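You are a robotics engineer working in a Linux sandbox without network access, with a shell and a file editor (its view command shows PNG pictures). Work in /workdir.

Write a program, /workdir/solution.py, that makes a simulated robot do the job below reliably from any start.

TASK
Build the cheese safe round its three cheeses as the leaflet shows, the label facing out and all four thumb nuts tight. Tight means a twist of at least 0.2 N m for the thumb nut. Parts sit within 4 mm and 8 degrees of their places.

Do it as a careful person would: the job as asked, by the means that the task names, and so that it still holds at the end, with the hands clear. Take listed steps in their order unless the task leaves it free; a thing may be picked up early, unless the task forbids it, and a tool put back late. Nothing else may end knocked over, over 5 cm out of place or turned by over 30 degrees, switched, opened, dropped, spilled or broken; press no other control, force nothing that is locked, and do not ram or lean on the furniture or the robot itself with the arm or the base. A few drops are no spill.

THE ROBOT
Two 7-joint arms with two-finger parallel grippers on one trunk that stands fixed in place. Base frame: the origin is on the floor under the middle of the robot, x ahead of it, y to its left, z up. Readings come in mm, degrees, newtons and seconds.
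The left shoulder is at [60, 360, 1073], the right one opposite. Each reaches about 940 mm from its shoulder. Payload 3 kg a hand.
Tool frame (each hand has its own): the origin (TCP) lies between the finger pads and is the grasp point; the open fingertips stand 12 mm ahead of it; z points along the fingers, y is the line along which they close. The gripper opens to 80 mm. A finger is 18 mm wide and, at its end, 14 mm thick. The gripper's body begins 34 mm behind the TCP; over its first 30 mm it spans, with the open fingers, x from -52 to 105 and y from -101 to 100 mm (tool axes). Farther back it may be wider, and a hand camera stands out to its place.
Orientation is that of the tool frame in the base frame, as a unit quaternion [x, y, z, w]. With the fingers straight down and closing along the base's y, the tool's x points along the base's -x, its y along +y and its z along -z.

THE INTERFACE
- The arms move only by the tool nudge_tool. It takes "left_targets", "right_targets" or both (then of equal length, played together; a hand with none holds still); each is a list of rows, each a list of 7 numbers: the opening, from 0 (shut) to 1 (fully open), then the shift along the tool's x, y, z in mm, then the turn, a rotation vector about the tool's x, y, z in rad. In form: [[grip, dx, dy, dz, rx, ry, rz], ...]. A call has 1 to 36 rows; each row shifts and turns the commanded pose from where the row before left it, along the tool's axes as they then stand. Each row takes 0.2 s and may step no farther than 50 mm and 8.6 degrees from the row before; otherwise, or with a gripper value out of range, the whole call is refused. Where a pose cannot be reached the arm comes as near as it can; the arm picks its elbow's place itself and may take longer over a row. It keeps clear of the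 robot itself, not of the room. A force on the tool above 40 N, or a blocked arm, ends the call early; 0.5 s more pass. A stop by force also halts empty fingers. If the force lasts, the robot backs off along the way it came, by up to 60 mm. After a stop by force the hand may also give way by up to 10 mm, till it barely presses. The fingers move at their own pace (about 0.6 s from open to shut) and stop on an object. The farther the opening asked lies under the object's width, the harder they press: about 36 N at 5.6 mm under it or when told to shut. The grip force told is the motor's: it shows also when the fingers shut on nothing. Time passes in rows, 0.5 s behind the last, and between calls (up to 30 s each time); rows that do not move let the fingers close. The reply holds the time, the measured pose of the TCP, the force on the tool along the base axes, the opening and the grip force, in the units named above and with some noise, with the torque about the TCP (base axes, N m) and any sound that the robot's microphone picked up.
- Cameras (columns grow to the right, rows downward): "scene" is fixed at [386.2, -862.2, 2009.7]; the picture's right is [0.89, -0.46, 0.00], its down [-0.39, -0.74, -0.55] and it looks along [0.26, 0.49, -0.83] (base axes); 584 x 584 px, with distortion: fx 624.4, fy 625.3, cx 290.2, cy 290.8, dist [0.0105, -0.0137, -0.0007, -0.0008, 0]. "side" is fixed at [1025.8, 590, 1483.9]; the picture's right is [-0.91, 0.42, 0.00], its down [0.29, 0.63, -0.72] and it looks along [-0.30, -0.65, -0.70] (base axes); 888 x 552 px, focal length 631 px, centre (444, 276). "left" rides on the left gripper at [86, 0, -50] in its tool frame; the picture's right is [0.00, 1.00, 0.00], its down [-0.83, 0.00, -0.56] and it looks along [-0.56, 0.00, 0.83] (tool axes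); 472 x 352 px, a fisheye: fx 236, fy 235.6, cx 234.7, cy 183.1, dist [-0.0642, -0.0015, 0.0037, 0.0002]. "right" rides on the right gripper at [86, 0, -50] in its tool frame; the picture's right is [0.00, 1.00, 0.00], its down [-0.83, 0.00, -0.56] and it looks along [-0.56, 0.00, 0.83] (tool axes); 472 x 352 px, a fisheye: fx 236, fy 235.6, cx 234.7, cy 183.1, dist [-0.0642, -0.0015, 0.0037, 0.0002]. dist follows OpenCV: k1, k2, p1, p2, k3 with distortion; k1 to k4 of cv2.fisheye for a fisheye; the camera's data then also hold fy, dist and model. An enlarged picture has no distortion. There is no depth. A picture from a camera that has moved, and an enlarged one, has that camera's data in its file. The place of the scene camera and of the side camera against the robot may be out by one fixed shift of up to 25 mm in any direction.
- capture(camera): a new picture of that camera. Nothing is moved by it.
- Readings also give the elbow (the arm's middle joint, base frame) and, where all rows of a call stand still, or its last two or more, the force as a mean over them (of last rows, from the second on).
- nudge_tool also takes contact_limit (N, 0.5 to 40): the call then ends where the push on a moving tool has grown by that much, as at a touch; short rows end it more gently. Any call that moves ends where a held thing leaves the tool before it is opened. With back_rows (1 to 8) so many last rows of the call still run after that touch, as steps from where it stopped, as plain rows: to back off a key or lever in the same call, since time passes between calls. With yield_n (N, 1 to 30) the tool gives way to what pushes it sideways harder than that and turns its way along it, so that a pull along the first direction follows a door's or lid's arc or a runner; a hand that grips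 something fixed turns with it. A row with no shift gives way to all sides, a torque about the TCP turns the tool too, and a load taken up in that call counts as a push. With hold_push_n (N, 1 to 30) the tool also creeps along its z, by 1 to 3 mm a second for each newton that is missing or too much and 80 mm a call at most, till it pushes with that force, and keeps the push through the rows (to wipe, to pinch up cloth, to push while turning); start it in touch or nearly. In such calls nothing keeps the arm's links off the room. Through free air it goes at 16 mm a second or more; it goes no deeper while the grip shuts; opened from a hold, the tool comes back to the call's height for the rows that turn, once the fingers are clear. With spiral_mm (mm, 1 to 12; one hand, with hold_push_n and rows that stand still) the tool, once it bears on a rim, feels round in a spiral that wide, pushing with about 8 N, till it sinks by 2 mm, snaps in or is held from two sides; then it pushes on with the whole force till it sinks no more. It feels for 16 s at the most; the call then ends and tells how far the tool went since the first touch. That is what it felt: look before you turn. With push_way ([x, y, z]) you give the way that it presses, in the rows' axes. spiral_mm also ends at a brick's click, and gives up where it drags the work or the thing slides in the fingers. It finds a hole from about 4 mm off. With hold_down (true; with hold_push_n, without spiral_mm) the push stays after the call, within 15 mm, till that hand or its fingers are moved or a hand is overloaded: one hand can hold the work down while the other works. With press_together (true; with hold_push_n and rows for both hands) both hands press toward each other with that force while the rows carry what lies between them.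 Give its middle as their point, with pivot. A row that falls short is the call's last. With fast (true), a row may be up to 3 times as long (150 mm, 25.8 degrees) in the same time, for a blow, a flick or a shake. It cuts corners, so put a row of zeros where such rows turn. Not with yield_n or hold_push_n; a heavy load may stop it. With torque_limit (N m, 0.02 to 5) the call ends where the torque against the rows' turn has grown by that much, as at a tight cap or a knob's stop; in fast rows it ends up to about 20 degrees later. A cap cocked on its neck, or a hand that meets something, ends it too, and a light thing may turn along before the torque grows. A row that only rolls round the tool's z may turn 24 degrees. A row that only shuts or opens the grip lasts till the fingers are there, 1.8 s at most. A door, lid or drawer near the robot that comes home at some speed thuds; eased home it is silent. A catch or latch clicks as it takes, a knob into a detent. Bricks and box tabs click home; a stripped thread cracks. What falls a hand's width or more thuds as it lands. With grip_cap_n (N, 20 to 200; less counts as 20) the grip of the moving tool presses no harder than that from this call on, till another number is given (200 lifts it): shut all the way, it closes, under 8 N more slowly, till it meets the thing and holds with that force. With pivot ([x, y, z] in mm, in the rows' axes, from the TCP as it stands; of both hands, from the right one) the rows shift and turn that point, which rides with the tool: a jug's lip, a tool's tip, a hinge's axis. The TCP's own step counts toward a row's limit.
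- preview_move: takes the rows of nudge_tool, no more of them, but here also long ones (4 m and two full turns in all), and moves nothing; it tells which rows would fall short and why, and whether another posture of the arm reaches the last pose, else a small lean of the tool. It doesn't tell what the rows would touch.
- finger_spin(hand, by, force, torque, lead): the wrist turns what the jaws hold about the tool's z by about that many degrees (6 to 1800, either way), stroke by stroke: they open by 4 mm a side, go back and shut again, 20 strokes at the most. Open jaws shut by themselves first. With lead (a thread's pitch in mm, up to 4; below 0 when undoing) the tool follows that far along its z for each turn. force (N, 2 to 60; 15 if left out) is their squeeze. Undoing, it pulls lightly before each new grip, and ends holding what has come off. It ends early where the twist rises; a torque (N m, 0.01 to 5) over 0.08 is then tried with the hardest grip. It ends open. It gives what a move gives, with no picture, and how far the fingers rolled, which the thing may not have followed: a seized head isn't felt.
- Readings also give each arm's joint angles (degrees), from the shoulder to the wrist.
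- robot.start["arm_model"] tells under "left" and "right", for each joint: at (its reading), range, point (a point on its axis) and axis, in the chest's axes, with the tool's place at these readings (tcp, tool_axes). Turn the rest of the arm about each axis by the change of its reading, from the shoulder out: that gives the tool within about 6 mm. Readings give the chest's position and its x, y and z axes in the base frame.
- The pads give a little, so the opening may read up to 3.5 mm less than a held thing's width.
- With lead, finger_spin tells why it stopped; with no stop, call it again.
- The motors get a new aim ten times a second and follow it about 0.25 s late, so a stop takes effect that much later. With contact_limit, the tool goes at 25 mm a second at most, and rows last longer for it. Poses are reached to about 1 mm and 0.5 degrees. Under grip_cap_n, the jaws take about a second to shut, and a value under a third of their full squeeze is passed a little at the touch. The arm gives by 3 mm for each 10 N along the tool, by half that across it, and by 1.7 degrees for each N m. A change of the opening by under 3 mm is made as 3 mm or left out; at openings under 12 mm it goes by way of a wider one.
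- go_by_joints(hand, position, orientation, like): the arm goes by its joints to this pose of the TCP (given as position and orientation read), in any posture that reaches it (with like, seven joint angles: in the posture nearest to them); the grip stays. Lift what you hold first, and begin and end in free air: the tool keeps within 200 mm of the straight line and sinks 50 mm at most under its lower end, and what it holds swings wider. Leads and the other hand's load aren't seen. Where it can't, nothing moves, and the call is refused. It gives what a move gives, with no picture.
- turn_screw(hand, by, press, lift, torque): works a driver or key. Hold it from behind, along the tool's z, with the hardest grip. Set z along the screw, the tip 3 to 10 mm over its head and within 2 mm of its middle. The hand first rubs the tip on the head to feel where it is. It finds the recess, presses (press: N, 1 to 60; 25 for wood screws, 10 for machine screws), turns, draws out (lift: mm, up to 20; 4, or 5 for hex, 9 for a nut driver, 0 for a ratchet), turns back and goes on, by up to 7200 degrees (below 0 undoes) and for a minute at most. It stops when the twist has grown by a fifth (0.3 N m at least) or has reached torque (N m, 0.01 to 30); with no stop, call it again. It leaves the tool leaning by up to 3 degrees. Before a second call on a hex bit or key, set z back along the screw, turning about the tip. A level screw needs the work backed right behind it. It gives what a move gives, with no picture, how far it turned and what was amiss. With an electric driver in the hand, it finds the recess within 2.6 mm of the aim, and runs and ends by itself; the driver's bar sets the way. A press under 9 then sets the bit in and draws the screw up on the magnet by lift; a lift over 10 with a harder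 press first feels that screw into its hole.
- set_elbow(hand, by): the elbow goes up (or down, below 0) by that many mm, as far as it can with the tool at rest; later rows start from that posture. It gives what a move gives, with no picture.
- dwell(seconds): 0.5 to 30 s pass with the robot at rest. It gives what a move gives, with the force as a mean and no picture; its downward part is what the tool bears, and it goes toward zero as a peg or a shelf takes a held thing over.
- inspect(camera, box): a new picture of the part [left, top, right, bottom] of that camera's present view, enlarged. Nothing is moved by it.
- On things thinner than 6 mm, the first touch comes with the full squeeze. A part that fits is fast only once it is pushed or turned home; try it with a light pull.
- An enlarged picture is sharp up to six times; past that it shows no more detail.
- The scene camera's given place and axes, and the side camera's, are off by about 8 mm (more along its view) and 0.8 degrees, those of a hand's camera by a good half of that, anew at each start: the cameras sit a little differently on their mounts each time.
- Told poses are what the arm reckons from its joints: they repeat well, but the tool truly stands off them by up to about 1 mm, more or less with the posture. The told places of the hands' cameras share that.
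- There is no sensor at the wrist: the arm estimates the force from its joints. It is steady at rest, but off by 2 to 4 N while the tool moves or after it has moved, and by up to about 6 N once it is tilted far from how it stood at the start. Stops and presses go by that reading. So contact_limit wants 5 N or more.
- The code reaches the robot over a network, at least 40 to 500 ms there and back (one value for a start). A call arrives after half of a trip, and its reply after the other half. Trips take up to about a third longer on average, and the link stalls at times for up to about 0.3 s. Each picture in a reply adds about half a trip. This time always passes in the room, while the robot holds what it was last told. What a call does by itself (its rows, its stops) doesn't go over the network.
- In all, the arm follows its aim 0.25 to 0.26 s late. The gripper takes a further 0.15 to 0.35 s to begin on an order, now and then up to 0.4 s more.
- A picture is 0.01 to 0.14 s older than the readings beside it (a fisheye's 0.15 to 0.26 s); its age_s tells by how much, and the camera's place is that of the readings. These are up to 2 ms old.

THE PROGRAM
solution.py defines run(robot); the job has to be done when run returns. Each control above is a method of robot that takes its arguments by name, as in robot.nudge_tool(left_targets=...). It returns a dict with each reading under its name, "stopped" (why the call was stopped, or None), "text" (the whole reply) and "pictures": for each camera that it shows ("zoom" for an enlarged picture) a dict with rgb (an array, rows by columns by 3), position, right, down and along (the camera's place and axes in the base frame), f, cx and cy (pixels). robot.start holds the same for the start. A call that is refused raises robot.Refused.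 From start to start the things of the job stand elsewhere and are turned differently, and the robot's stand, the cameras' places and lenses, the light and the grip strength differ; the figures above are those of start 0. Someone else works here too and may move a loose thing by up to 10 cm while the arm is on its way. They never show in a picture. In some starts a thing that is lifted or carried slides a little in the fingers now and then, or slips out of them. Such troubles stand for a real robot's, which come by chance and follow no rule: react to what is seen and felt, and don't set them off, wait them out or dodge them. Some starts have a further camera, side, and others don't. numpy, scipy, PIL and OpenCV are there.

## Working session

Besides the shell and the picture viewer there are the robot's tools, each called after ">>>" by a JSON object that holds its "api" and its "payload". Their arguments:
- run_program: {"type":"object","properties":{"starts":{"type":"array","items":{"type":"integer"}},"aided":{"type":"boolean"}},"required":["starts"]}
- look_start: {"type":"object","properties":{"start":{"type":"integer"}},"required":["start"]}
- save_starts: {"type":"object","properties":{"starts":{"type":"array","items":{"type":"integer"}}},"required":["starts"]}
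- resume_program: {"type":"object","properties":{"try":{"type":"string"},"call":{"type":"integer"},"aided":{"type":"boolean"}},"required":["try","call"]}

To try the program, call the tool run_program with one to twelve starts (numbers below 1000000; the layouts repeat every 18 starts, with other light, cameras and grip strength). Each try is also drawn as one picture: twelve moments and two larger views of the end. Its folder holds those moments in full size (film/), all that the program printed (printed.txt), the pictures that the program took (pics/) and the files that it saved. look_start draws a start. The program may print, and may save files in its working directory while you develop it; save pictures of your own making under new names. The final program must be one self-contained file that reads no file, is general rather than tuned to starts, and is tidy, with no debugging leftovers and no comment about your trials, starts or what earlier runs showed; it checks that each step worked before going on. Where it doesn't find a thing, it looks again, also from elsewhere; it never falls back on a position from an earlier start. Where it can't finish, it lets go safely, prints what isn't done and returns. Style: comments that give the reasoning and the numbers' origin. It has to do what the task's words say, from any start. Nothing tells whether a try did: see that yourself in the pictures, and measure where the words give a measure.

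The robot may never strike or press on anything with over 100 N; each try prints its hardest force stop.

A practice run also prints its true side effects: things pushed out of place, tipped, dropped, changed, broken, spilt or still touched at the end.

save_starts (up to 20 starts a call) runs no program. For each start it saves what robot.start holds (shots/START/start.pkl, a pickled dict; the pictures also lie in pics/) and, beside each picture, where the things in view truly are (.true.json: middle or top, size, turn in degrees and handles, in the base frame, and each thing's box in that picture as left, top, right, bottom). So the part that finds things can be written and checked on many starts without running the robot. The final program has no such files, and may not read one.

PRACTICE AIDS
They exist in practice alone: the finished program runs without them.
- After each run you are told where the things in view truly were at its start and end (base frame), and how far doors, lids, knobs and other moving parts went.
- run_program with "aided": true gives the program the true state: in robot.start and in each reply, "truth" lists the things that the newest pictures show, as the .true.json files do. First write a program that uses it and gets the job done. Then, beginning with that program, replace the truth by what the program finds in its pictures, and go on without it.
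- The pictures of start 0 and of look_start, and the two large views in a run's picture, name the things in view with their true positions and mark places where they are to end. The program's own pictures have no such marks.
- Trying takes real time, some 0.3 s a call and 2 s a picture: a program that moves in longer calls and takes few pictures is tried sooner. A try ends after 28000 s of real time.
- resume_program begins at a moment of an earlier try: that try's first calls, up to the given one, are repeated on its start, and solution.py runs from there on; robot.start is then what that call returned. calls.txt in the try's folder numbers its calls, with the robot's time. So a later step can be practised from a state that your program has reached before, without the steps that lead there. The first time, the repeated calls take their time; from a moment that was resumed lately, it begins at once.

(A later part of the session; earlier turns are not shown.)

```bash
cd /workdir; cat dev/arms.py
```

```text
# ----------------------------------------------------------------------------
# The arms
# ----------------------------------------------------------------------------

class Mishap(Exception):
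    """Something did not go as planned; the step looks again and starts over."""


def tool_pose(x, y, z, yaw, tilt=0.0, lean=0.0):
    """Fingers down with the camera's side heading to `yaw`, then tilted about
    the tool's y and leaned about its x. These six numbers are a 'stance'."""
    return placed(x, y, z, yaw) @ turn("x", 180) @ turn("y", tilt) @ turn("x", lean)


class Arm:
    def __init__(self, name, start):
        self.name, self.side = name, 1 if name == "left" else -1
        self.shoulder = np.array([60.0, 360.0 * self.side, 1073.0])
        # Out of the other arm's way, and 600 mm from the shoulder: at about 520 the upper arm stands upright,
        # where the first and third joints lose their hold on each other.
        self.rest = tool_pose(640, 470, 1020, 180) if name == "left" else tool_pose(630, -540, 1020, 180)
        self.held = self.grip = None
        self.opening = 80.0         # as asked; `width` is as measured
        self.read(start)
        self.camera = Camera(name, start["pictures"][name], self.pose)

    def read(self, reply, rows=None):
        """`aim` is the commanded pose, from which the next rows count. The tool sticks and slips
        about it by 0.4 mm at random, so after rows that ran through, a reading corrects it only in part."""
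        axes = Rotation.from_quat(reply[self.name + "_orientation"]).as_matrix()
        self.pose = frame(reply[self.name + "_position"], axes)
        self.width = reply[self.name + "_gripper_width"]
        self.squeeze = reply[self.name + "_grip_force"]
        self.force = np.array(reply[self.name + "_contact_force"])
        self.joints = reply[self.name + "_joint angles"]
        if rows is None:
            self.aim = self.pose
        else:
            for row in rows:
                self.aim = self.aim @ from_step(np.array(row[1:]))
            self.aim = between(self.aim, self.pose, 0.6 if np.abs(self.force).max() < 4 else 0.0)

    def pinches(self, grip):
        """Is something of the grip's width between the fingers? The pads give by up to 3.5 mm."""
        return grip.width - 4.5 < self.width < grip.width + 2.5 and self.squeeze > 2

    def easy_yaw(self, place):
        """The middle of the 310 degrees that the wrist can turn through there."""
        x, y = np.asarray(place)[:2] - self.shoulder[:2]
        return 180 + np.degrees(np.arctan2(y, x)) - 45 * self.side

    def twist(self, pose):
        return wrap(yaw_of(pose) - self.easy_yaw(pose[:3, 3]))

    def stance(self, pose):
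        _, pitch, roll = Rotation.from_matrix(pose[:3, :3]).as_euler("ZYX", degrees=True)
        return np.r_[pose[:3, 3], self.easy_yaw(pose[:3, 3]) + self.twist(pose), -pitch, wrap(roll - 180)]

    def spare_reach(self, places, fingers=-UP):
        """From the arm model: the wrist's middle lies 207 mm behind the TCP and
        88 mm aside, and stays within 719 mm of the shoulder."""
        wrist = places - 207 * fingers - self.shoulder
        return 719 - np.hypot(wrist @ fingers, np.linalg.norm(np.cross(wrist, fingers), axis=-1) - 88)

    def reaches(self, pose, spare=8.0):
        return self.spare_reach(pose[:3, 3], pose[:3, 2]) >= spare and abs(self.twist(pose)) < 145

    def is_at_ease(self, pose):
        """Neither nearly stretched nor near the upright."""
        return self.reaches(pose, 15) and np.linalg.norm((pose[:3, 3] - self.shoulder)[:2]) > 575

    def within_reach(self, pose, spare=4.0):
        """The pose, drawn level towards the shoulder as far as need be."""
        inward = (self.shoulder - pose[:3, 3]) * (1, 1, 0)
        poses = (frame(share * inward) @ pose for share in np.arange(0, 0.6, 0.004))
        return next((p for p in poses if self.spare_reach(p[:3, 3], p[:3, 2]) >= spare), pose)

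    def climb(self, pose, height):
        """Poses from this one up to a height, straight up as far as the arm is long enough."""
        rise = max(height - pose[2, 3], 0)
        return [pose] + [self.within_reach(shift(z=z) @ pose) for z in np.linspace(0, rise, int(rise / 44 + 1.99))[1:]]

    def route(self, poses, step, degrees):
        """Poses from here through the given ones, no more than a step apart."""
        route, stance = [self.aim], self.stance(self.aim)
        for pose in poses:
            way = self.stance(pose) - stance
            count = int(np.ceil(max(np.linalg.norm(way[:3]) / step, np.linalg.norm(way[3:]) / degrees, 1e-6)))
            route += [tool_pose(*(stance + way * (i + 1) / count)) for i in range(count)]
            stance = stance + way
        return route

    def rows(self, poses, step, degrees=8.0):
        route = self.route(poses, step, degrees)
        return [[self.opening / 80, *map(float, to_step(inverse(a) @ b))] for a, b in zip(route, route[1:])]

    def still(self, count):
        return [[self.opening / 80] + [0.0] * 6] * count

    def roll(self, degrees, step=23.9):
        """Rows that only roll about the fingers, clockwise from above; they may be 24 degrees long."""
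        count = max(1, int(np.ceil(abs(degrees) / step)))
        return [[self.opening / 80] + [0.0] * 5 + [float(np.radians(degrees / count))]] * count


class Rig:
    """Moves and pictures; keeps the arms' readings up to date."""

    def __init__(self, robot):
        self.robot = robot
        self.left, self.right = self.arms = Arm("left", robot.start), Arm("right", robot.start)

    def play(self, rows, **options):
        """Play {arm: rows} together. Returns why they were stopped, if they were."""
        count = max(map(len, rows.values()))
        for first in range(0, count, 36):
            now = {arm: (own + arm.still(count - len(own)))[first:first + 36] for arm, own in rows.items()}
            reply = self.robot.nudge_tool(**{arm.name + "_targets": own for arm, own in now.items()}, **options)
            stopped = reply["stopped"] or next((key for key in reply if "out of reach" in key), None)
            for arm, own in now.items():
                arm.read(reply, None if stopped else own)
            if stopped:
                return stopped
        return None

    def move(self, routes, step=45.0, settle=0):
        """Move {arm: poses} through free air; `settle` still rows let the arms come to rest."""
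        stopped = self.play({arm: arm.rows(poses, step) + arm.still(settle) for arm, poses in routes.items()})
        if stopped:
            raise Mishap(stopped)
        for arm, poses in routes.items():
            distance, angle = gap(arm.pose, poses[-1])
            if distance > 6 or angle > 3:
                raise Mishap(f"the {arm.name} arm ended {distance:.0f} mm and {angle:.0f} degrees off its aim")

    def picture(self, arm):
        picture = self.robot.capture(camera=arm.name)["pictures"][arm.name]
        return View(picture, arm.camera, arm.width)

    def enlarged(self, arm, points, margin=6.0):
        """An enlarged picture round these points and `margin` mm more, or None if they are out of view."""
        lens = arm.camera.lens
        seen = apply(inverse(arm.pose @ arm.camera.mount), points)
        seen = seen[seen[:, 2] > np.cos(np.radians(52)) * np.linalg.norm(seen, axis=1)]
        if not len(seen):
            return None
        pixels = to_pixels(lens, seen)
        border = margin * lens["f"] / np.linalg.norm(seen, axis=1)[:, None]
        low, high = (pixels - border).min(0), (pixels + border).max(0)
        # Six times is the most that shows more detail: a box of 472 / 6 pixels.
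        half = np.maximum((high - low) / 2, 39)
        size = np.array([472, 352])
        box = np.r_[np.maximum((low + high) / 2 - half, 0), np.minimum((low + high) / 2 + half, size)]
        if (box[2:] - box[:2]).min() < 20:
            return None
        picture = self.robot.inspect(camera=arm.name, box=[int(b) for b in box])["pictures"]["zoom"]
        return View(picture, arm.camera, arm.width)
```

```bash
cd /workdir; cat dev/vision.py
```

```text
# ----------------------------------------------------------------------------
# Pictures, and fitting the parts' edges to them
# ----------------------------------------------------------------------------

def nominal_mount():
    """The hand camera's frame (right, down, along) in the tool frame."""
    c, s = np.cos(np.radians(34.2)), np.sin(np.radians(34.2))
    return frame((86, 0, -50), np.array([[0, 1, 0], [-c, 0, -s], [-s, 0, c]]).T)


def spread(x, y, z, rx, ry, rz):
    """Standard deviations of a step, given in mm and degrees."""
    return np.r_[x, y, z, np.radians([rx, ry, rz])]


# How far a pose may be from the guess. A standing thing is free in its plane;
# a held one can sink and swing between the pads (tool axes).
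STANDING = spread(10, 10, 0.3, 0.1, 0.1, 10)
STANDING_ROUND = spread(10, 10, 0.3, 0.1, 0.1, 0.01)
LYING = spread(10, 10, 10, 3, 3, 3)
GRIPPED = spread(0.4, 0.5, 4, 0.4, 5, 0.4)
SWUNG = spread(0.1, 0.5, 0.1, 0.4, 5, 0.4)
SEATED = spread(3, 3, 3, 1, 1, 3)
GRIPPED_ROUND = spread(2, 0.7, 3, 0.5, 3, 0.01)
SUNK = spread(0.01, 0.7, 3, 0.01, 0.01, 0.01)   # of a nut the fingers leave too little in view to tell more
ACROSS_PADS = spread(0.01, 0.7, 0.01, 0.8, 0.01, 0.5)
IN_SOCKET = spread(3, 3, 0.5, 0.1, 0.1, 2)
HELD_OUT = spread(10, 1.5, 6, 0.7, 5, 0.7)      # a panel in the other hand, in its own axes
UNBOUND = spread(20, 20, 10, 2, 2, 10)
MOUNT_ERROR = spread(5, 5, 5, 0.6, 0.6, 0.6)        # as the robot's description gives it
ARM_ERROR = spread(0.3, 0.3, 0.3, 0.06, 0.06, 0.06)  # told against true pose, view by view


def told_pose(picture):
    return frame(picture["position"], np.column_stack([picture["right"], picture["down"], picture["along"]]))


class Camera:
    def __init__(self, hand, picture, tool):
        self.hand = hand
        self.lens = {key: value for key, value in picture.items() if key != "rgb"}
        self.told_mount = inverse(tool) @ told_pose(picture)
        self.mount = nominal_mount()    # the true one, once calibrated
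        self.table_tone = None      # the table's colour in it, as a white balance


def to_pixels(lens, points):
    """Project points that are given in the camera's frame."""
    x, y, z = points.T
    if lens.get("model") == "fisheye":
        radius = np.maximum(np.hypot(x, y), 1e-9)
        angle = np.minimum(np.arctan2(radius, z), 1.6)
        scale = angle * np.polyval(np.r_[np.array(lens["dist"])[::-1], 1.0], angle ** 2) / radius
    else:
        scale = 1 / np.maximum(z, 1e-3)
    return np.column_stack([lens["cx"] + lens["f"] * scale * x,
                            lens["cy"] + lens.get("fy", lens["f"]) * scale * y])


def blocked(eye, points, boxes):
    """Which lines of sight from the eye to the points pass through one of the boxes?"""
    if not len(boxes) or not len(points):
        return np.zeros(len(points), bool)
    rays = points - eye
    rays = np.where(np.abs(rays) < 1e-9, 1e-9, rays)[:, None]
    a, b = (boxes[:, 0] - eye) / rays, (boxes[:, 1] - eye) / rays
    enter, leave = np.minimum(a, b).max(2), np.maximum(a, b).min(2)
    return ((enter < leave) & (enter < 1) & (leave > 0)).any(1)


def grown(boxes, by):
    return boxes + np.array([[-by], [by]])


class View:
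    """One picture of a hand camera. The arm creeps by half a millimetre after
    a move, so the tool's pose is taken from the picture's own data."""

    def __init__(self, picture, camera, opening):
        self.lens = {key: value for key, value in picture.items() if key != "rgb"}
        self.rgb = cv2.GaussianBlur(picture["rgb"].astype(np.float32), (0, 0), 0.7)
        self.camera, self.tool = camera, told_pose(picture) @ inverse(camera.told_mount)
        self.error = np.eye(4)      # how far the tool truly stood off its told pose
        boxes = hand_boxes(opening)
        self.fingers = grown(np.r_[boxes[:1], boxes[6:]], 1.0)

    def eye(self):
        return self.tool @ self.error @ self.camera.mount

    def seen_pose(self, part):
        """The part's pose in the camera's frame."""
        if part.hand == self.camera.hand:
            return inverse(self.camera.mount) @ part.pose
        return inverse(self.eye()) @ part.pose

    def shows(self, points):
        """Which points (camera frame) lie in the picture and clear of the hand?"""
        pixels = to_pixels(self.lens, points)
        height, width = self.rgb.shape[:2]
        good = (points[:, 2] > 5) & (pixels > 3).all(1) & (pixels < (width - 4, height - 4)).all(1)
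        # The lens gives a round picture, 60 degrees to each side.
        good &= points[:, 2] > np.cos(np.radians(57)) * np.linalg.norm(points, axis=1)
        mount = self.camera.mount
        good[good] = ~blocked(mount[:3, 3], apply(mount, points[good]), self.fingers)
        return good

    def usable(self, pixels):
        """Which pixels show the room rather than the hand or the lens's black corners?"""
        mask = np.zeros(self.rgb.shape[:2], np.uint8)
        mask[3:-3, 3:-3] = 1
        if self.lens.get("model") == "fisheye":
            rows, columns = np.indices(mask.shape)
            mask &= np.hypot(columns - self.lens["cx"], rows - self.lens["cy"]) < 0.93 * self.lens["f"]
        for low, high in self.fingers:
            seen = apply(inverse(self.camera.mount), lattice(low, high, 12))
            outline = to_pixels(self.lens, seen[seen[:, 2] > 8]).astype(np.int32)
            cv2.fillConvexPoly(mask, cv2.convexHull(outline), 0)
        pixels = pixels.astype(np.float32)
        return cv2.remap(mask, pixels[..., 0], pixels[..., 1], cv2.INTER_NEAREST)

    def colours(self, pixels):
        pixels = np.asarray(pixels, np.float32)
        return cv2.remap(self.rgb, pixels[..., 0], pixels[..., 1], cv2.INTER_LINEAR,
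                         borderMode=cv2.BORDER_REPLICATE)


def step_jacobian(points, gradients):
    """How gradient . point changes with a small step of the points' frame."""
    return np.hstack([gradients, np.cross(points, gradients)])


class Trace:
    """The edge points of one part that one view can show, and how strong an
    edge the picture has at each distance across them."""

    def __init__(self, view, part, others, reach):
        self.view, self.part = view, part
        pose = view.seen_pose(part)
        eye = inverse(pose)[:3, 3]
        points, directions = part.shape.seen_from(eye)
        keep = view.shows(apply(pose, points))
        keep[keep] = ~blocked(eye, points[keep], grown(part.shape.boxes, -0.35))
        for other in others:
            if other is not part and keep.any():
                into = inverse(view.seen_pose(other))
                keep[keep] = ~blocked(into[:3, 3], apply(into @ pose, points[keep]), other.shape.bulk)
        rays = points - eye
        keep &= np.linalg.norm(np.cross(rays, directions), axis=1) > 0.2 * np.linalg.norm(rays, axis=1)
        self.points, directions = points[keep], directions[keep]
        self.count = len(self.points)
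        if not self.count:
            return
        seen = apply(pose, self.points)
        self.pixels = to_pixels(view.lens, seen)
        tangents = to_pixels(view.lens, apply(pose, self.points + 0.1 * directions)) - self.pixels
        tangents /= np.linalg.norm(tangents, axis=1)[:, None]
        self.normals = tangents[:, ::-1] * (1, -1)
        self.scale = view.lens["f"] / np.linalg.norm(seen, axis=1)      # pixels per mm
        width = int(min(reach * np.median(self.scale), 90)) + 3
        self.pitch = 0.5 if width < 25 else 1.0
        offsets = np.arange(-width, width + 0.1, self.pitch)
        across = self.pixels[:, None] + offsets[None, :, None] * self.normals[:, None]
        profile = sum(view.colours(across + k * tangents[:, None]) for k in (-1.5, 0, 1.5)) / 3
        # Contrast per pixel against the brightness there, so that shade and exposure don't count.
        change = np.linalg.norm(profile[:, 2:] - profile[:, :-2], axis=2) / (2 * self.pitch)
        self.strength = change / (np.linalg.norm(profile[:, 1:-1], axis=2) + 30)
        self.offsets = offsets[1:-1]

    def pick_edges(self, reach):
        """Take the likeliest edge within about `reach` mm of each point."""
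        s, rows = self.strength, np.arange(self.count)
        peak = np.zeros_like(s)
        peak[:, 1:-1] = (s[:, 1:-1] >= s[:, 2:]) & (s[:, 1:-1] > s[:, :-2])
        self.window = np.maximum(reach * self.scale, 1.5)
        nearness = np.exp(-(self.offsets / self.window[:, None]) ** 2)
        best = np.argmax(peak * np.sqrt(s) * nearness, 1).clip(1, s.shape[1] - 2)
        before, at, after = s[rows, best - 1], s[rows, best], s[rows, best + 1]
        offset = self.offsets[best] + 0.5 * self.pitch * (before - after) / np.minimum(before - 2 * at + after, -1e-9)
        self.weight = peak[rows, best] * np.clip((at - 0.008) / 0.03, 0, 1)
        self.found = self.pixels + offset.clip(-99, 99)[:, None] * self.normals

    def linearise(self):
        """Misfit in pixels, and its change with steps of the part, the mount and the tool."""
        view, part = self.view, self.part
        pose = view.seen_pose(part)
        seen = apply(pose, self.points)
        pixels = to_pixels(view.lens, seen)
        gradients = np.column_stack([((to_pixels(view.lens, seen + 0.01 * axis) - pixels) * self.normals).sum(1)
                                     for axis in np.eye(3)]) / 0.01
        mount = view.camera.mount
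        in_tool = step_jacobian(apply(mount, seen), gradients @ mount[:3, :3].T)
        if part.hand == view.camera.hand:
            by_part, by_tool = in_tool, 0 * in_tool
        else:
            by_part, by_tool = step_jacobian(self.points, gradients @ pose[:3, :3]), -in_tool
        misfit = ((pixels - self.found) * self.normals).sum(1)
        return misfit, by_part, -step_jacobian(seen, gradients), by_tool


def stepped(part, pose, step):
    """Steps of a held part are taken in the tool's axes, those of others in their own."""
    return from_step(step) @ pose if part.hand else pose @ from_step(step)


def solve(traces, priors, calibrate=False):
    """Robust least squares over the parts' poses, each view's arm error and,
    on request, the cameras' mounts. priors: {part: (guess, spread)}."""
    views = list(dict.fromkeys(t.view for t in traces))
    cameras = list(dict.fromkeys(v.camera for v in views)) if calibrate else []
    from_several_places = any(gap(view.tool, views[0].tool)[0] > 3 for view in views)
    unknowns = list(priors) + (views if from_several_places else []) + cameras
    slot = {u: slice(6 * i, 6 * i + 6) for i, u in enumerate(unknowns)}
    for _ in range(4):
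        normal, right = np.zeros((6 * len(unknowns),) * 2), np.zeros(6 * len(unknowns))
        for unknown, s in slot.items():
            if unknown in priors:
                guess, sigma = priors[unknown]
                off = unknown.pose @ inverse(guess) if unknown.hand else inverse(guess) @ unknown.pose
            elif unknown in views:
                off, sigma = unknown.error, ARM_ERROR
            else:
                off, sigma = inverse(nominal_mount()) @ unknown.mount, MOUNT_ERROR
            normal[s, s] += np.diag(sigma ** -2)
            right[s] -= to_step(off) / sigma ** 2
        for trace in traces:
            misfit, *jacobians = trace.linearise()
            # Neighbouring points share their errors, so each counts as rather uncertain.
            noise = np.hypot(0.5, 0.4 * trace.scale)
            weight = trace.weight / (noise ** 2 * (1 + (2.5 * misfit / trace.window) ** 2) ** 2)
            blocks = [(slot[u], j) for u, j in zip((trace.part, trace.view.camera, trace.view), jacobians) if u in slot]
            for s, j in blocks:
                right[s] -= j.T @ (weight * misfit)
                for t, k in blocks:
                    normal[s, t] += j.T @ (weight[:, None] * k)
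        step = np.linalg.solve(normal, right)
        for unknown, s in slot.items():
            if unknown in priors:
                unknown.pose = stepped(unknown, unknown.pose, step[s])
            elif unknown in views:
                unknown.error = unknown.error @ from_step(step[s])
            else:
                unknown.mount = unknown.mount @ from_step(step[s])


def traces_of(views, parts, others, reach):
    traces = [Trace(view, part, others, 2 * reach) for view in views for part in parts]
    traces = [t for t in traces if t.count >= 8]
    for trace in traces:
        trace.pick_edges(reach)
    return traces


def snap(part, views, others, sigma, reach):
    """Try a grid of steps in the part's three freest directions and take the
    one that lays most of its edges on edges of the pictures."""
    traces = traces_of(views, [part], others, reach)
    if not traces:
        return
    by_part = [t.linearise()[1] for t in traces]
    motion = np.sqrt(np.mean(np.vstack([j / t.scale[:, None] for j, t in zip(by_part, traces)]) ** 2, 0))
    free = np.argsort(-motion * sigma)[:3]
    limit = np.minimum(0.7 * reach / np.maximum(motion[free], 1e-9), 2.5 * sigma[free])
    counts = np.clip(np.ceil(9 * limit * motion[free] / (0.7 * reach)), 0, 9).astype(int)
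    grid = np.stack(np.meshgrid(*[np.linspace(-m, m, 2 * n + 1) for m, n in zip(limit, counts)]), -1).reshape(-1, 3)
    score, total = np.zeros(len(grid)), 0
    for trace, jacobian in zip(traces, by_part):
        some = slice(None, None, 1 + trace.count // 250)
        blur = max(1, int(0.1 * reach * np.median(trace.scale) / trace.pitch))
        strength = trace.strength[some] / (trace.strength[some] + 0.04)
        strength = cv2.blur(cv2.dilate(strength, np.ones((1, 2 * (blur // 2) + 1))), (2 * blur + 1, 1))
        index = (grid @ jacobian[some][:, free].T - trace.offsets[0]) / trace.pitch
        index = np.rint(index).astype(int).clip(0, strength.shape[1] - 1)
        score += strength[np.arange(len(strength)), index].sum(1)
        total += len(strength)
    step = np.zeros(6)
    step[free] = grid[np.argmax(score / total - 0.01 * ((grid / limit) ** 2).sum(1))]
    part.pose = stepped(part, part.pose, step)


def support(traces, part):
    """The share of the part's visible edge points that lie on an edge of the pictures."""
    hits = [t.weight * (np.abs(t.linearise()[0]) < np.maximum(0.5 * t.scale, 0.7)) for t in traces if t.part is part]
    return float(np.mean(np.concatenate(hits))) if hits else 0.0


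def fit(views, freedoms, others=(), reach=6.0, widths=(1.5, 0.8, 0.6)):
    """Fit parts ({part: spread}) that lie within `reach` mm of their poses. Returns each part's support."""
    others = list(dict.fromkeys([*others, *freedoms]))
    priors = {part: (part.pose, sigma) for part, sigma in freedoms.items()}
    for part, sigma in freedoms.items():
        for width in (reach, reach / 3):
            if width >= 2:
                snap(part, views, others, sigma, width)
    for width in widths:
        traces = traces_of(views, freedoms, others, width)
        solve(traces, priors)
    return {part: support(traces, part) for part in freedoms}


def fit_held(view, part, sigma, others):
    """Fit a part in the fingers. It may have sunk and swung since the last look, so several
    guesses are tried; the one that it hasn't moved wins a close call. Returns the support."""
    last, best, most = part.pose, part.pose, 0.0
    for swing in (0, -2, 2, -4, 4, -6, 6, -9, 9) if sigma[4] > 0.01 else (0,):
        for sink in np.arange(0, 15, 3.5) if sigma[2] > 1 else (0,):
            part.pose = shift(z=sink) @ turn("y", swing) @ last
            found = fit([view], {part: sigma}, others, reach=0, widths=(2.5, 1.2, 0.6))[part]
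            if found > most + 0.02:
                best, most = part.pose, found
        if most > 0.93:
            break
    part.pose = best
    return most


class EndFace:
    """A panel held by its top rail shows the camera little but one end face, as a narrow
    strip. Edge fitting can't tell there how it has sunk or swung. The shades along
    the strip's middle can: they give the angles of its foot, the rail's joint and its top."""

    PITCH = 0.05
    ANGLES = np.arange(3.0, 58.0, PITCH)    # from the tool's z, towards the fingers

    def __init__(self, view, panel):
        self.eye, self.pose = view.camera.mount[:3, 3], panel.pose
        self.end = panel.shape.high[0] * np.sign(panel.pose[0, 0])
        eye, angles = apply(inverse(panel.pose), self.eye), np.radians(self.ANGLES)
        rays = np.column_stack([-np.sin(angles), 0 * angles, np.cos(angles)]) @ panel.pose[:3, :3]
        to_end = (self.end - eye[0]) / rays[:, 0]
        lengths = np.maximum(np.where(to_end > 0, to_end, np.inf).clip(0, 190), (PANEL_HEIGHT - eye[2]) / rays[:, 2])
        middle = (eye + rays * lengths[:, None]) * (1, 0, 1)
        pixels = np.array([to_pixels(view.lens, apply(view.seen_pose(panel), middle + (0, y, 0)))
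                           for y in np.linspace(-1.2, 1.2, 9)])
        self.shade = np.log(view.colours(pixels).mean(0) + 15)
        self.slope = gaussian_filter1d(self.shade, 3, axis=0, order=1) / self.PITCH

    def angle(self, pose, height):
        x, _, z = apply(pose, (self.end, 0, height)) - self.eye
        return np.degrees(np.arctan2(-x, z))

    def foot(self):
        """Walk down the plain stile to the first change of shade by 15 % that lasts
        for 0.8 degrees. The lower rail's joint, just before it, is half as wide."""
        start = np.searchsorted(self.ANGLES, self.angle(self.pose, 0) + 11)
        for i in range(start, 20, -1):
            plain = np.median(self.shade[i + 6:i + 50], axis=0)
            if np.linalg.norm(self.shade[i - 16:i] - plain, axis=1).min() > 0.15:
                near = slice(i - 6, i + 8)
                return self.ANGLES[near][np.linalg.norm(self.slope[near], axis=1).argmax()]
        return None

    def measured_pose(self):
        """For each sink the foot's angle gives the swing; the right sink lays the top and the joint on lines."""
        foot = self.foot()
        if foot is None:
            return None
        lines = gaussian_filter1d(np.linalg.norm(self.slope, axis=1), 4)
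        best, most = None, 0.0
        for sink in np.arange(-6, 16, 0.1):
            swings = np.array([-15, -5, 0, 5, 15])
            feet = [self.angle(shift(z=sink) @ turn("y", swing) @ self.pose, 0) for swing in swings]
            pose = shift(z=sink) @ turn("y", np.interp(-foot, -np.array(feet), swings)) @ self.pose
            score = np.sqrt(np.interp([self.angle(pose, PANEL_HEIGHT), self.angle(pose, RAIL)], self.ANGLES, lines)).sum()
            if score > most:
                best, most = pose, score
        return best

    def moved_since(self, earlier):
        """By how many degrees the top and the joint have moved in the picture; the foot may be hidden."""
        low, high = np.searchsorted(self.ANGLES, [self.angle(self.pose, RAIL) - 1.5, self.angle(self.pose, PANEL_HEIGHT) + 1.5])
        shifts = np.arange(-60, 61)
        return self.PITCH * abs(shifts[np.argmax([(earlier.slope[low:high] * np.roll(self.slope, n, 0)[low:high]).sum() for n in shifts])])


def label_side(view, panel):
    """The sign of y on the panel's labelled face. The label, 60 mm long, is white on the blue
    top rail, so on its face the rail's middle is at least half as red again as its ends."""
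    pose = view.seen_pose(panel)
    side = np.sign(inverse(pose)[1, 3])
    middle, ends = (view.colours(to_pixels(view.lens, apply(pose, points))[None])[0, :, 0].mean()
                    for xs in (range(-24, 25, 3), (-46, -42, -38, 38, 42, 46))
                    for points in [[(x, 3 * side, RAIL + z) for x in xs for z in (4, 7, 10)]])
    return side if middle > 1.5 * ends else -side
```

```bash
cd /workdir; cat dev/finder.py
```

```text
# ----------------------------------------------------------------------------
# Finding parts whose places are not known
# ----------------------------------------------------------------------------

# Tone and its spread for each material, measured against the table's tone in
# the same camera, which cancels that camera's colour cast and brightness.
COLOURS = {
    "table": ((0.0, 0.0, 0.0), (0.07, 0.07, 0.9)),
    "wood": ((0.35, -0.19, -0.03), (0.07, 0.1, 0.4)),
    "pale wood": ((0.27, -0.07, 0.36), (0.08, 0.09, 0.4)),
    "cream": ((0.14, 0.11, 0.47), (0.08, 0.08, 0.35)),
    "blue": ((-0.15, 0.31, 0.0), (0.13, 0.15, 0.5)),
    "brass": ((0.32, -0.85, 0.0), (0.2, 0.4, 0.9)),
    "white": ((0.12, 0.19, 0.62), (0.09, 0.1, 0.3)),
    "grey": ((0.11, 0.21, -0.05), (0.07, 0.08, 0.3)),
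    "orange": ((0.45, -0.36, 0.26), (0.09, 0.11, 0.3)),
    "dark": ((0.11, 0.24, -0.6), (0.08, 0.1, 0.35)),
}


def tone(rgb):
    """Red against green, blue against green, and green, as logarithms."""
    red, green, blue = np.moveaxis(np.log(rgb + 4), -1, 0)
    return np.stack([red - green, blue - green, green], -1)


def learn_table_tone(view):
    """The table's tone is the commonest one where the table lies in the picture."""
    seen = apply(inverse(view.eye()), lattice((*TABLE_AREA[0], TABLE), (*TABLE_AREA[1], TABLE), 12))
    tones = tone(view.colours(to_pixels(view.lens, seen[view.shows(seen)])[None])[0])
    alike = np.linalg.norm(tones[:, None, :2] - tones[None, ::10, :2], axis=2) < 0.04
    view.camera.table_tone = np.median(tones[alike[:, alike.sum(0).argmax()]], 0)


def likeness(view, rgb, colour):
    middle, width = COLOURS[colour]
    # In a bright picture the colour's red may lie beyond what the sensor can show.
    red, blue, green = view.camera.table_tone + middle
    expected = tone(np.minimum(np.exp(green + np.array([red, 0, blue])) - 4, 245))
    return np.exp(-0.5 * (((tone(rgb) - expected) / width) ** 2).sum(-1))


def colour_share(views, points, colour, others=()):
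    """How much the points show this colour, over the views in which nothing hides them; None if none does."""
    values = []
    for view in views:
        eye = view.eye()
        seen = apply(inverse(eye), points)
        keep = view.shows(seen)
        for other in others:
            into = inverse(eye @ view.seen_pose(other))
            keep &= ~blocked(apply(into, eye[:3, 3]), apply(into, points), other.shape.bulk)
        if keep.any():
            values.append(likeness(view, view.colours(to_pixels(view.lens, seen[keep])[None])[0], colour))
    return float(np.concatenate(values).mean()) if values else None


class Overhead:
    """All views laid onto one level plane. What lies in that plane agrees
    between them; what lies above or below it smears."""

    def __init__(self, views, height, low, high, pitch, colour):
        xs, ys = np.arange(low[0], high[0], pitch), np.arange(low[1], high[1], pitch)
        self.grid = np.stack(np.meshgrid(xs, ys, height, indexing="ij"), -1)[:, :, 0]
        size = self.grid.shape[:2]
        total, self.colour, self.edges = np.full(size, 1e-9), np.zeros(size), np.zeros((8, *size))
        for view in views:
            seen = apply(inverse(view.eye()), self.grid.reshape(-1, 3))
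            pixels = to_pixels(view.lens, seen).reshape(*size, 2)
            distance = np.linalg.norm(seen, axis=1).reshape(size)
            # Near and steep views count most.
            weight = view.usable(pixels) * (seen[:, 2].reshape(size) > 5) * (view.eye()[2, 3] - height) / distance ** 4
            weight *= view.lens["f"] * 1e6
            if weight.max() <= 0:
                continue
            rgb = view.colours(pixels)
            shades = cv2.GaussianBlur(np.log(rgb + 15), (0, 0), 0.7)
            by_x, by_y = np.gradient(shades, axis=(0, 1))
            for k, angle in enumerate(np.arange(8) * np.pi / 8):
                across = np.linalg.norm(by_x * np.cos(angle) + by_y * np.sin(angle), axis=2)
                along = np.linalg.norm(by_y * np.cos(angle) - by_x * np.sin(angle), axis=2)
                strength = np.maximum(across - along, 0)
                self.edges[k] += weight * cv2.dilate(strength / (strength + 0.06), np.ones((2, 2)))
            self.colour += weight * np.sqrt(likeness(view, rgb, colour))
            total += weight
        self.colour, self.edges = (self.colour / total) ** 2, self.edges / total


def top_face(shape, attitude):
    """Height, inner points, rim points and rim headings of the face that a part shows from above."""
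    height = shape.top + attitude[2, 3]
    if not len(shape.boxes):
        headings = np.arange(24) * np.pi / 12
        rim = shape.high[0] * np.column_stack([np.cos(headings), np.sin(headings)])
        return height, np.vstack([0.7 * rim, 0.35 * rim[::2]]), rim, headings
    points, directions = apply(attitude, shape.points), shape.directions @ attitude[:3, :3].T
    inner = apply(attitude, skin_of(grown(shape.boxes, -2.0), 4.0))
    if tilt_of(attitude) > 1:
        height = points[:, 2].max()
    inner = inner[np.abs(inner[:, 2] + 2 - height) < 0.5, :2]
    inner = inner[np.linalg.norm(inner, axis=1) >= shape.bore]
    level = np.flatnonzero((np.abs(points[:, 2] - height) < 0.5) & (np.abs(directions[:, 2]) < 0.1))
    level = level[::1 + len(level) // 120]
    headings = np.arctan2(directions[level, 1], directions[level, 0]) + np.pi / 2
    return height, inner[np.linspace(0, len(inner) - 1, 41).astype(int)], points[level, :2], headings


def candidates(views, shape, low, high, count, attitude=np.eye(4)):
    """Likely poses within an area, best first: the part's colour inside its top
    face, edges along that face's rim, and other colours round it and in its bore."""
    height, inner, rim, headings = top_face(shape, attitude)
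    half = np.abs(rim).max(0)
    radius, pitch = np.linalg.norm(half), 3.0 if half.min() > 30 else 2.0
    ring = along_edges(rectangle(*(half + 7), 0), half.sum() / 8)[0][:, :2]
    border = int((radius + 12) / pitch) + 1
    plane = Overhead(views, TABLE + height, np.subtract(low, border * pitch), np.add(high, border * pitch),
                     pitch, shape.colour)
    width = plane.colour.shape[1]
    colour, edges = plane.colour.ravel(), plane.edges.reshape(8, -1)
    core = 2 * int(half.min() / pitch) + 1
    cells = np.argwhere(cv2.blur(plane.colour, (core, core))[border:-border, border:-border] > 0.15) + border
    cells = cells @ (width, 1)
    yaws = np.arange(0, shape.period, min(np.degrees(2 * pitch / radius), 10)) if len(shape.boxes) else [0.0]
    hollow = 1 - colour[cells] if shape.bore and tilt_of(attitude) < 1 else 1.0

    def at(points, yaw, among):
        return among[:, None] + np.rint(points @ turn("z", yaw)[:2, :2].T / pitch).astype(int) @ (width, 1)

    scores = np.zeros((len(yaws), len(cells)))
    for row, yaw in zip(scores, yaws):
        filled = hollow * colour[at(inner, yaw, cells)].mean(1) * (1 - 0.8 * colour[at(ring, yaw, cells)].mean(1))
        best = np.argsort(-filled)[:1500]
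        bins = np.rint((headings + np.radians(yaw)) * 8 / np.pi).astype(int) % 8
        row[best] = filled[best] * edges[bins, at(rim, yaw, cells[best])].mean(1) ** 2
    poses, places = [], plane.grid.reshape(-1, 3)[cells, :2]
    while len(poses) < count and scores.size and scores.max() > 0.003:
        row, column = np.unravel_index(scores.argmax(), scores.shape)
        pose = placed(*places[column], TABLE, yaws[row])
        poses.append(pose @ attitude)
        scores[:, (np.abs((places - places[column]) @ pose[:2, :2]) < 0.8 * half + 8).all(1)] = 0
    return poses


def nearest_turn(pose, yaw, period):
    """The same placing of a part that repeats every `period` degrees, turned as near to `yaw` as it can be."""
    return pose @ turn("z", period * round(wrap(yaw - yaw_of(pose)) / period))


def sighting(view, part):
    """The edges of a board in the view of a camera that may sit far off its told place."""
    best, best_support = None, 0.72
    # A camera that sits higher or lower sees the board smaller or larger.
    for lift in (0, -6, 6, -12, 12, -18, 18):
        for pose in candidates([view], part.shape, part.place[:2] - 50, part.place[:2] + 50, 1, shift(z=lift)):
            seen = Part(part.kind, nearest_turn(pose, yaw_of(part.pose), 180))
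            found = fit([view], {seen: UNBOUND}, reach=6, widths=(3, 2, 1.2, 0.8, 0.6))[seen]
            if found > best_support:
                best, best_support = traces_of([view], [seen], [], 0.6)[0], found
                best.part = part
        if best_support > 0.86:
            break
    return best


def calibrate(traces):
    """Find how the cameras sit on the hands from sightings of the base and the
    roof. Returns the sightings that agree with each other."""
    traces = list(traces)
    while traces:
        priors = {t.part: (t.part.pose, STANDING) for t in traces}
        for window in (300, 30, 3):
            for trace in traces:
                trace.window = window
            solve(traces, priors, calibrate=True)
        worst = max(traces, key=lambda t: np.linalg.norm(t.view.error[:3, 3]))
        if np.linalg.norm(worst.view.error[:3, 3]) < 1.0:    # the arm itself errs by up to 1 mm
            break
        traces.remove(worst)
    return traces
```

```bash
cd /workdir; cat dev/bench.py
```

```text
# ----------------------------------------------------------------------------
# The bench: what stands where, and moving among it
# ----------------------------------------------------------------------------

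class Failure(Exception):
    """The job cannot go on."""


def nearest_box(points, boxes, most):
    """The least distance from the points to the boxes, below 0 if one lies inside, `most` at most."""
    points = points[((points > boxes[:, 0].min(0) - most) & (points < boxes[:, 1].max(0) + most)).all(1)]
    outside = np.maximum(boxes[:, 0] - points[:, None], points[:, None] - boxes[:, 1])
    return (np.linalg.norm(np.maximum(outside, 0), axis=2) + np.minimum(outside.max(2), 0)).min(initial=most)


def clearance(tool, opening, cloud, held=None):
    """How near the hand, and what it holds, come to the cloud's points (up to 25 mm)."""
    least = nearest_box(apply(inverse(tool), cloud), hand_boxes(opening), 25.0)
    if held:
        least = nearest_box(apply(inverse(tool @ held.pose), cloud), held.shape.bulk, least)
    return least


def raised(pose, height):
    return shift(z=height) @ pose


def freedom(part):
    if part.hand:
        return GRIPPED if len(part.shape.boxes) else SUNK if part.kind == "nut" else GRIPPED_ROUND
    return STANDING if len(part.shape.boxes) else STANDING_ROUND


def attitudes(part):
    """The ways in which a part may rest, over a pose on the table: as high as it was, or on what else may bear it."""
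    kind, now = part.kind, part.place[2] - TABLE
    others = [STAND_FLOOR] if "panel" in kind else [SLATE_TOP] if "cheese" in kind else []
    return [shift(z=now)] + [shift(z=height) for height in [0, *others] if abs(height - now) > 2]


# Stances (x, y, z, yaw) of the left and right hand for a look round the table.
# They are high above everything, and far enough apart in yaw to tell a shift
# of the camera on its hand from a shift of what it sees.
LOOK_ROUND = [((590, 250, 1080, 180), (610, -260, 1080, 180)),
              ((660, -20, 1020, 180), (740, -330, 1010, 110)),
              ((720, 90, 1010, 90), (680, -480, 1010, 180)),
              ((720, 330, 1010, 110), (760, -330, 1010, 270))]


class Grip:
    """A way to hold a part: the tool's pose in the part's frame, the part's width
    there, and how far the fingertips go down beside it."""

    def __init__(self, pose, width, depth, hover=45.0, drawback=0.0, settled=None, shut=0.0):
        self.pose, self.width, self.depth, self.hover, self.drawback = pose, width, depth, hover, drawback
        self.opening, self.shut = width + 13, shut
        self.settled = pose if settled is None else settled     # once the pads have lined the part up


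class Bench(Rig):
    def __init__(self, robot):
        super().__init__(robot)
        self.parts = []
        self.in_work = None     # the part that was taken last

    def other(self, arm):
        return self.left if arm is self.right else self.right

    def all_of(self, *kinds):
        return [part for part in self.parts if part.kind in kinds]

    @property
    def base(self):
        return self.all_of("base")[0]

    def built(self):
        return [part for part in self.parts if part.seat is not None]

    def pose_of(self, part):
        return getattr(self, part.hand).pose @ part.pose if part.hand else part.pose

    def in_room(self, arm=None):
        """The parts that stand free, and the one that this arm holds."""
        return [part for part in self.parts if part.hand in (None, arm and arm.name)]

    def cloud(self, without=()):
        """Points on all that stands free; the one on the floor is there for an empty table."""
        return np.vstack([np.zeros(3)] + [apply(p.pose, p.shape.skin) for p in self.in_room() if p not in without])

    def overlaps(self, part):
        points = apply(inverse(part.pose), self.cloud([part, *self.all_of("stand")]))
        return nearest_box(points, part.shape.bulk, 1.0) < -2.5

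    # -- looking

    def best_views(self, part, views, count=3):
        """The views that show the part largest."""
        def size(view):
            seen = apply(view.seen_pose(part), part.shape.skin[::5])
            return (view.shows(seen) * view.lens["f"] ** 0.5 / np.linalg.norm(seen, axis=1) ** 2).sum()
        return sorted(views, key=size)[-count:]

    def find(self, kind, views, count=1, area=TABLE_AREA, attitude=np.eye(4)):
        """Up to `count` parts of this kind that aren't known yet; they join the known ones."""
        found = []
        for pose in candidates(views, SHAPES[kind], *area, count + 8, attitude):
            part = Part(kind, pose)
            if len(found) == count or self.overlaps(part):
                continue
            sigma = freedom(part) if tilt_of(attitude) < 1 else LYING
            reach = 14 if "panel" in kind else 6     # a panel's top says little about where it ends
            support = fit(self.best_views(part, views), {part: sigma}, self.in_room(), reach)[part]
            if support > 0.4 and not self.overlaps(part):
                found.append(part)
                self.parts.append(part)
        return found

    def look(self, arm, parts, spots=None, reach=6.0, freedoms=()):
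        """Enlarge each of the parts (or the given spots) and fit their poses.
        Returns the parts that are not there; their poses stay as they were."""
        spots = spots or [apply(self.pose_of(part), part.shape.skin) for part in parts]
        views = [view for view in (self.enlarged(arm, spot, reach + 4) for spot in spots) if view]
        before = {part: part.pose for part in parts}
        for part in parts:
            if not part.hand and tilt_of(part.pose) < 1:
                part.pose = placed(*part.place, yaw_of(part.pose))
        support = fit(views, {part: freedom(part) for part in parts} | dict(freedoms), self.in_room(arm), reach)
        missing = [part for part in parts if support[part] < 0.45]
        for part in missing:
            part.pose = before[part]
        return missing

    # -- moving

    def way(self, arm, goal, cloud):
        """Straight there if that is clear, else up, across and down, no higher than need be."""
        def clear(poses):
            return all(clearance(pose, arm.opening, cloud, arm.held) > 12 for pose in poses)

        if gap(arm.pose, goal)[0] < 15 or clear(arm.route([goal], 12, 8)):
            return [goal]
        for height in max(arm.aim[2, 3], goal[2, 3]) + np.arange(0, 330, 15):
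            up, down = arm.climb(arm.aim, height), arm.climb(goal, height)[::-1]
            if height > 1130 or clear(arm.route([up[-1], down[0]], 12, 8)[len(arm.route([up[-1]], 12, 8)) - 1:]):
                break
        return up[1:] + down

    def travel(self, arm, goal, opening=None, make_room=True):
        """Go there over whatever stands between, while the other arm gets out of the way."""
        if opening is not None:
            arm.opening = opening
        goals, other = {arm: goal}, self.other(arm)
        if make_room and not other.held and gap(other.pose, other.rest)[0] > 20:
            goals[other] = other.rest
        cloud = self.cloud()
        self.move({mover: self.way(mover, aim, cloud) for mover, aim in goals.items()}, settle=1)

    def feel(self, arm, goal, limit=7.0, step=5.0):
        """Go slowly to the goal and stop at a touch. Returns how far before the goal that came, 0 if none did.
        The stop comes 0.25 s late, which adds about 4 N for each mm of a step: short steps where a touch is likely."""
        stopped = self.play({arm: arm.rows([goal], step) + arm.still(1)}, contact_limit=limit)
        if stopped and "as much as was asked" not in stopped:
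            raise Mishap(stopped)
        return gap(arm.pose, goal)[0] if stopped else 0.0

    def ease_posture(self, arm):
        """Passing near the upright, the upper arm winds up bit by bit; unwind it before a joint meets its end."""
        if abs(arm.joints[2]) > 45 and not arm.held:
            self.travel(arm, arm.rest)
            goal = arm.within_reach(raised(arm.rest, 40))
            try:
                arm.read(self.robot.go_by_joints(
                    hand=arm.name, position=goal[:3, 3].tolist(), like=[-15, 12, 0, 113, 0, 55, -15],
                    orientation=Rotation.from_matrix(goal[:3, :3]).as_quat().tolist()))
            except self.robot.Refused:
                print(f"The {arm.name} arm keeps its posture.")

    def set_opening(self, arm, opening):
        arm.opening = opening
        self.play({arm: arm.still(1)})

    # -- taking and leaving

    def best_grip(self, arm, part, grips):
        """The grip with most room for the fingers and least turn of the wrist; None if none will do."""
        cloud, best, least = self.cloud([part]), None, np.inf
        for grip in grips:
            tool = part.pose @ grip.pose
            if arm.reaches(tool) and grip.drawback < least:
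                room = clearance(tool, grip.opening, cloud)
                cost = grip.drawback + 40 / max(room, 0.1) + abs(arm.twist(tool)) / 90
                if room > 1.5 and cost < least:
                    best, least = grip, cost
        return best

    def approach(self, arm, part, grips):
        """Look at the part from just above it, again if it isn't where it was; then
        bring the open fingers round it. Returns the grip, or None if this arm has none."""
        for _ in range(5):
            grip = self.best_grip(arm, part, grips)
            if grip is None:
                return None
            self.travel(arm, part.pose @ grip.pose @ shift(z=-grip.hover), grip.opening)
            before = part.pose
            if self.look(arm, [part]):
                self.search(part)
            elif gap(before, part.pose)[0] < 8 and self.best_grip(arm, part, [grip]):
                self.reach_round(arm, part.pose @ grip.pose, grip)
                return grip
        raise Mishap(f"the {part.kind} can't be made out from close by")

    def reach_round(self, arm, goal, grip):
        self.move({arm: [goal @ shift(z=-grip.depth - 5)]})
        if self.feel(arm, goal) > 2.5:
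            self.move({arm: [goal @ shift(z=-grip.hover)]})
            raise Mishap("the fingers met something on their way round a part")

    def close_on(self, arm, part, grip):
        """Shut the fingers and check by their opening that the part is between them."""
        self.set_opening(arm, grip.shut)
        if not arm.pinches(grip):
            width = arm.width
            self.set_opening(arm, grip.opening)
            self.move({arm: [arm.pose @ shift(z=-grip.hover)]})
            raise Mishap(f"the fingers stopped at {width:.0f} mm, not on the {part.kind}")
        # The pads line the part up across them; along them it stays where it was.
        off = to_step(inverse(arm.pose) @ part.pose @ grip.pose) * (1, 0, 1, 0, 1, 0)
        part.pose, part.hand = from_step(off) @ inverse(grip.settled), arm.name
        arm.held, arm.grip = part, grip

    def take(self, arm, part, grips):
        grip = self.approach(arm, part, grips)
        if grip:
            self.in_work, part.home = part, part.pose if part.home is None else part.home
            self.close_on(arm, part, grip)
        return grip

    def leave(self, arm):
        """From now on the held part counts as standing where it is."""
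        part, arm.held = arm.held, None
        part.pose, part.hand = arm.pose @ part.pose, None

    def let_go(self, arm):
        if arm.held:
            self.leave(arm)
        self.set_opening(arm, arm.grip.opening)
        self.move({arm: [arm.aim @ shift(z=-arm.grip.hover)]}, settle=1)

    def lift(self, arm, height):
        self.move({arm: [arm.within_reach(raised(arm.aim, height))]}, step=20)

    def tool_for(self, arm, pose, height=0.0):
        """Where the tool has to be for the held part to be this high over a pose."""
        return raised(pose, height) @ inverse(arm.held.pose)

    def put_down(self, arm, pose):
        """Stand the held part on the table."""
        part = arm.held
        self.travel(arm, self.tool_for(arm, pose, 25))
        self.check_hold(arm)
        self.move({arm: [self.tool_for(arm, pose, 5)]})
        self.feel(arm, self.tool_for(arm, pose, -0.7), step=2.0)
        self.let_go(arm)
        part.pose = part.home = pose
        if self.look(arm, [part]):
            self.search(part)

    def view_of_held(self, arm):
        return self.enlarged(arm, apply(self.pose_of(arm.held), arm.held.shape.skin), 16)

    def check_hold(self, arm, sigma=None):
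        """See how the part sits in the fingers now. Returns by how many degrees it has swung."""
        part, before = arm.held, arm.held.pose
        if fit_held(self.view_of_held(arm), part, freedom(part) if sigma is None else sigma, self.in_room(arm)) < 0.45:
            part.pose = before
            raise Mishap(f"the {part.kind} doesn't sit in the fingers as it did")
        return gap(before, part.pose)[1]

    def against_table(self, arm, tool):
        """The pose nearest to this one from which the camera sees bare table behind the held
        part's foot: wood doesn't show against wood. The lines of sight lean by 27 degrees."""
        backdrop = apply(tool, lattice((-140, -30, 0), (0, 30, 0), 20))[:, :2]
        things = cKDTree(self.cloud()[:, :2])
        for offset in sorted(lattice((-200, -200), (260, 400), 20), key=np.linalg.norm):
            pose, points = shift(*offset) @ tool, backdrop + offset
            on_table = ((points > TABLE_AREA[0]) & (points < TABLE_AREA[1])).all()
            if on_table and things.query(points)[0].min() > 18 and arm.is_at_ease(pose):
                return pose
        return tool

    def free_spot(self, arm):
        """A place on the table for the held part that both arms reach, well clear of other things."""
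        spots = lattice((590, -220, TABLE), (760, 80, TABLE), 10)
        hover = spots + UP * (arm.grip.pose[2, 3] + 45)
        spare = np.minimum(self.left.spare_reach(hover), self.right.spare_reach(hover))
        room = cKDTree(self.cloud()[:, :2]).query(spots[:, :2])[0]
        spot = spots[np.argmax(np.where(spare > 15, np.minimum(room, 65) + spare / 100, -1))]
        return min((placed(*spot, yaw) for yaw in range(0, 360, 15)),
                   key=lambda pose: abs(arm.twist(self.tool_for(arm, pose))))

    # -- things that are not where they were

    def lookout(self, arm, pose):
        """A place to look from: higher with a load, and with an empty hand wide open, so that it hides least."""
        if not arm.held:
            arm.opening = 80.0
        return arm.within_reach(raised(pose, 60 if arm.held else 0), 20)

    def views_round(self, place):
        """Three pictures of a place from high above, by the nearer arm."""
        arm = min(self.arms, key=lambda arm: np.linalg.norm(place - arm.shoulder))
        views = []
        for twist in (-100, 0, 100):
            self.travel(arm, self.lookout(arm, tool_pose(*place[:2], 1010, arm.easy_yaw(place) + twist) @ shift(50)))
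            views.append(self.picture(arm))
        return views

    def look_from(self, stances):
        cloud = self.cloud()
        self.move({arm: self.way(arm, self.lookout(arm, tool_pose(*stance)), cloud)
                   for arm, stance in zip(self.arms, stances)}, settle=2)
        return [self.picture(arm) for arm in self.arms]

    def views_of_table(self):
        return [view for stances in LOOK_ROUND for view in self.look_from(stances)]

    def search(self, part):
        """Look round the part's last place, then over the whole table."""
        place, views, known = part.place.copy(), [], self.parts
        safe = [self.base, *self.built()]
        gone = safe if part in safe else [part]     # these are no longer known to be in the way
        for more, area in ((lambda: self.views_round(place), (place[:2] - 140, place[:2] + 140)),
                           (self.views_of_table, TABLE_AREA)):
            views += more()
            self.parts = [other for other in known if other not in gone]
            found = next(filter(None, (self.find(part.kind, views, 1, area, a) for a in attitudes(part))), None)
            self.parts = known
            if found:
                part.pose = nearest_turn(found[0].pose, yaw_of(part.pose), part.shape.period)
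                return
        raise Failure(f"the {part.kind} is not to be found")

    def withdraw(self, arm):
        """Rise gently until the hand and its load are clear of everything."""
        cloud, height = self.cloud(), 0
        while height < 200 and clearance(raised(arm.aim, height), arm.opening, cloud, arm.held) < 12:
            height += 5
        for _ in range(3 if height else 0):
            goal = arm.within_reach(raised(arm.aim, height))
            height = self.feel(arm, goal, limit=12.0)
            if height < 3:
                return

    def recover(self):
        """After a mishap: get clear, and look for whatever has left the fingers."""
        self.play({arm: arm.still(2) for arm in self.arms})
        lost = []
        for arm in self.arms:
            if arm.held and not arm.pinches(arm.grip):
                lost.append(arm.held)
                self.leave(arm)
                lost[-1].pose = placed(*lost[-1].place[:2], TABLE, yaw_of(lost[-1].pose))
            if not arm.held and arm.grip and arm.opening < arm.grip.opening:
                self.set_opening(arm, arm.grip.opening)
            self.withdraw(arm)
        for part in lost:
            self.search(part)

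    def stand_down(self):
        """Put back whatever is still held, by feel, and take the hands away."""
        for arm in self.arms:
            with suppress(Mishap, self.robot.Refused):
                if arm.held:
                    self.withdraw(arm)
                    spot = arm.held.home
                    if not arm.reaches(self.tool_for(arm, spot)):
                        spot = self.free_spot(arm)
                    self.travel(arm, self.tool_for(arm, spot, 35), make_room=False)
                    self.feel(arm, self.tool_for(arm, spot, -10), step=2.0)
                    self.leave(arm)
                self.set_opening(arm, max(arm.opening, arm.width + 13 if arm.squeeze > 2 else 0))
                self.withdraw(arm)
                self.travel(arm, arm.rest, make_room=False)
```

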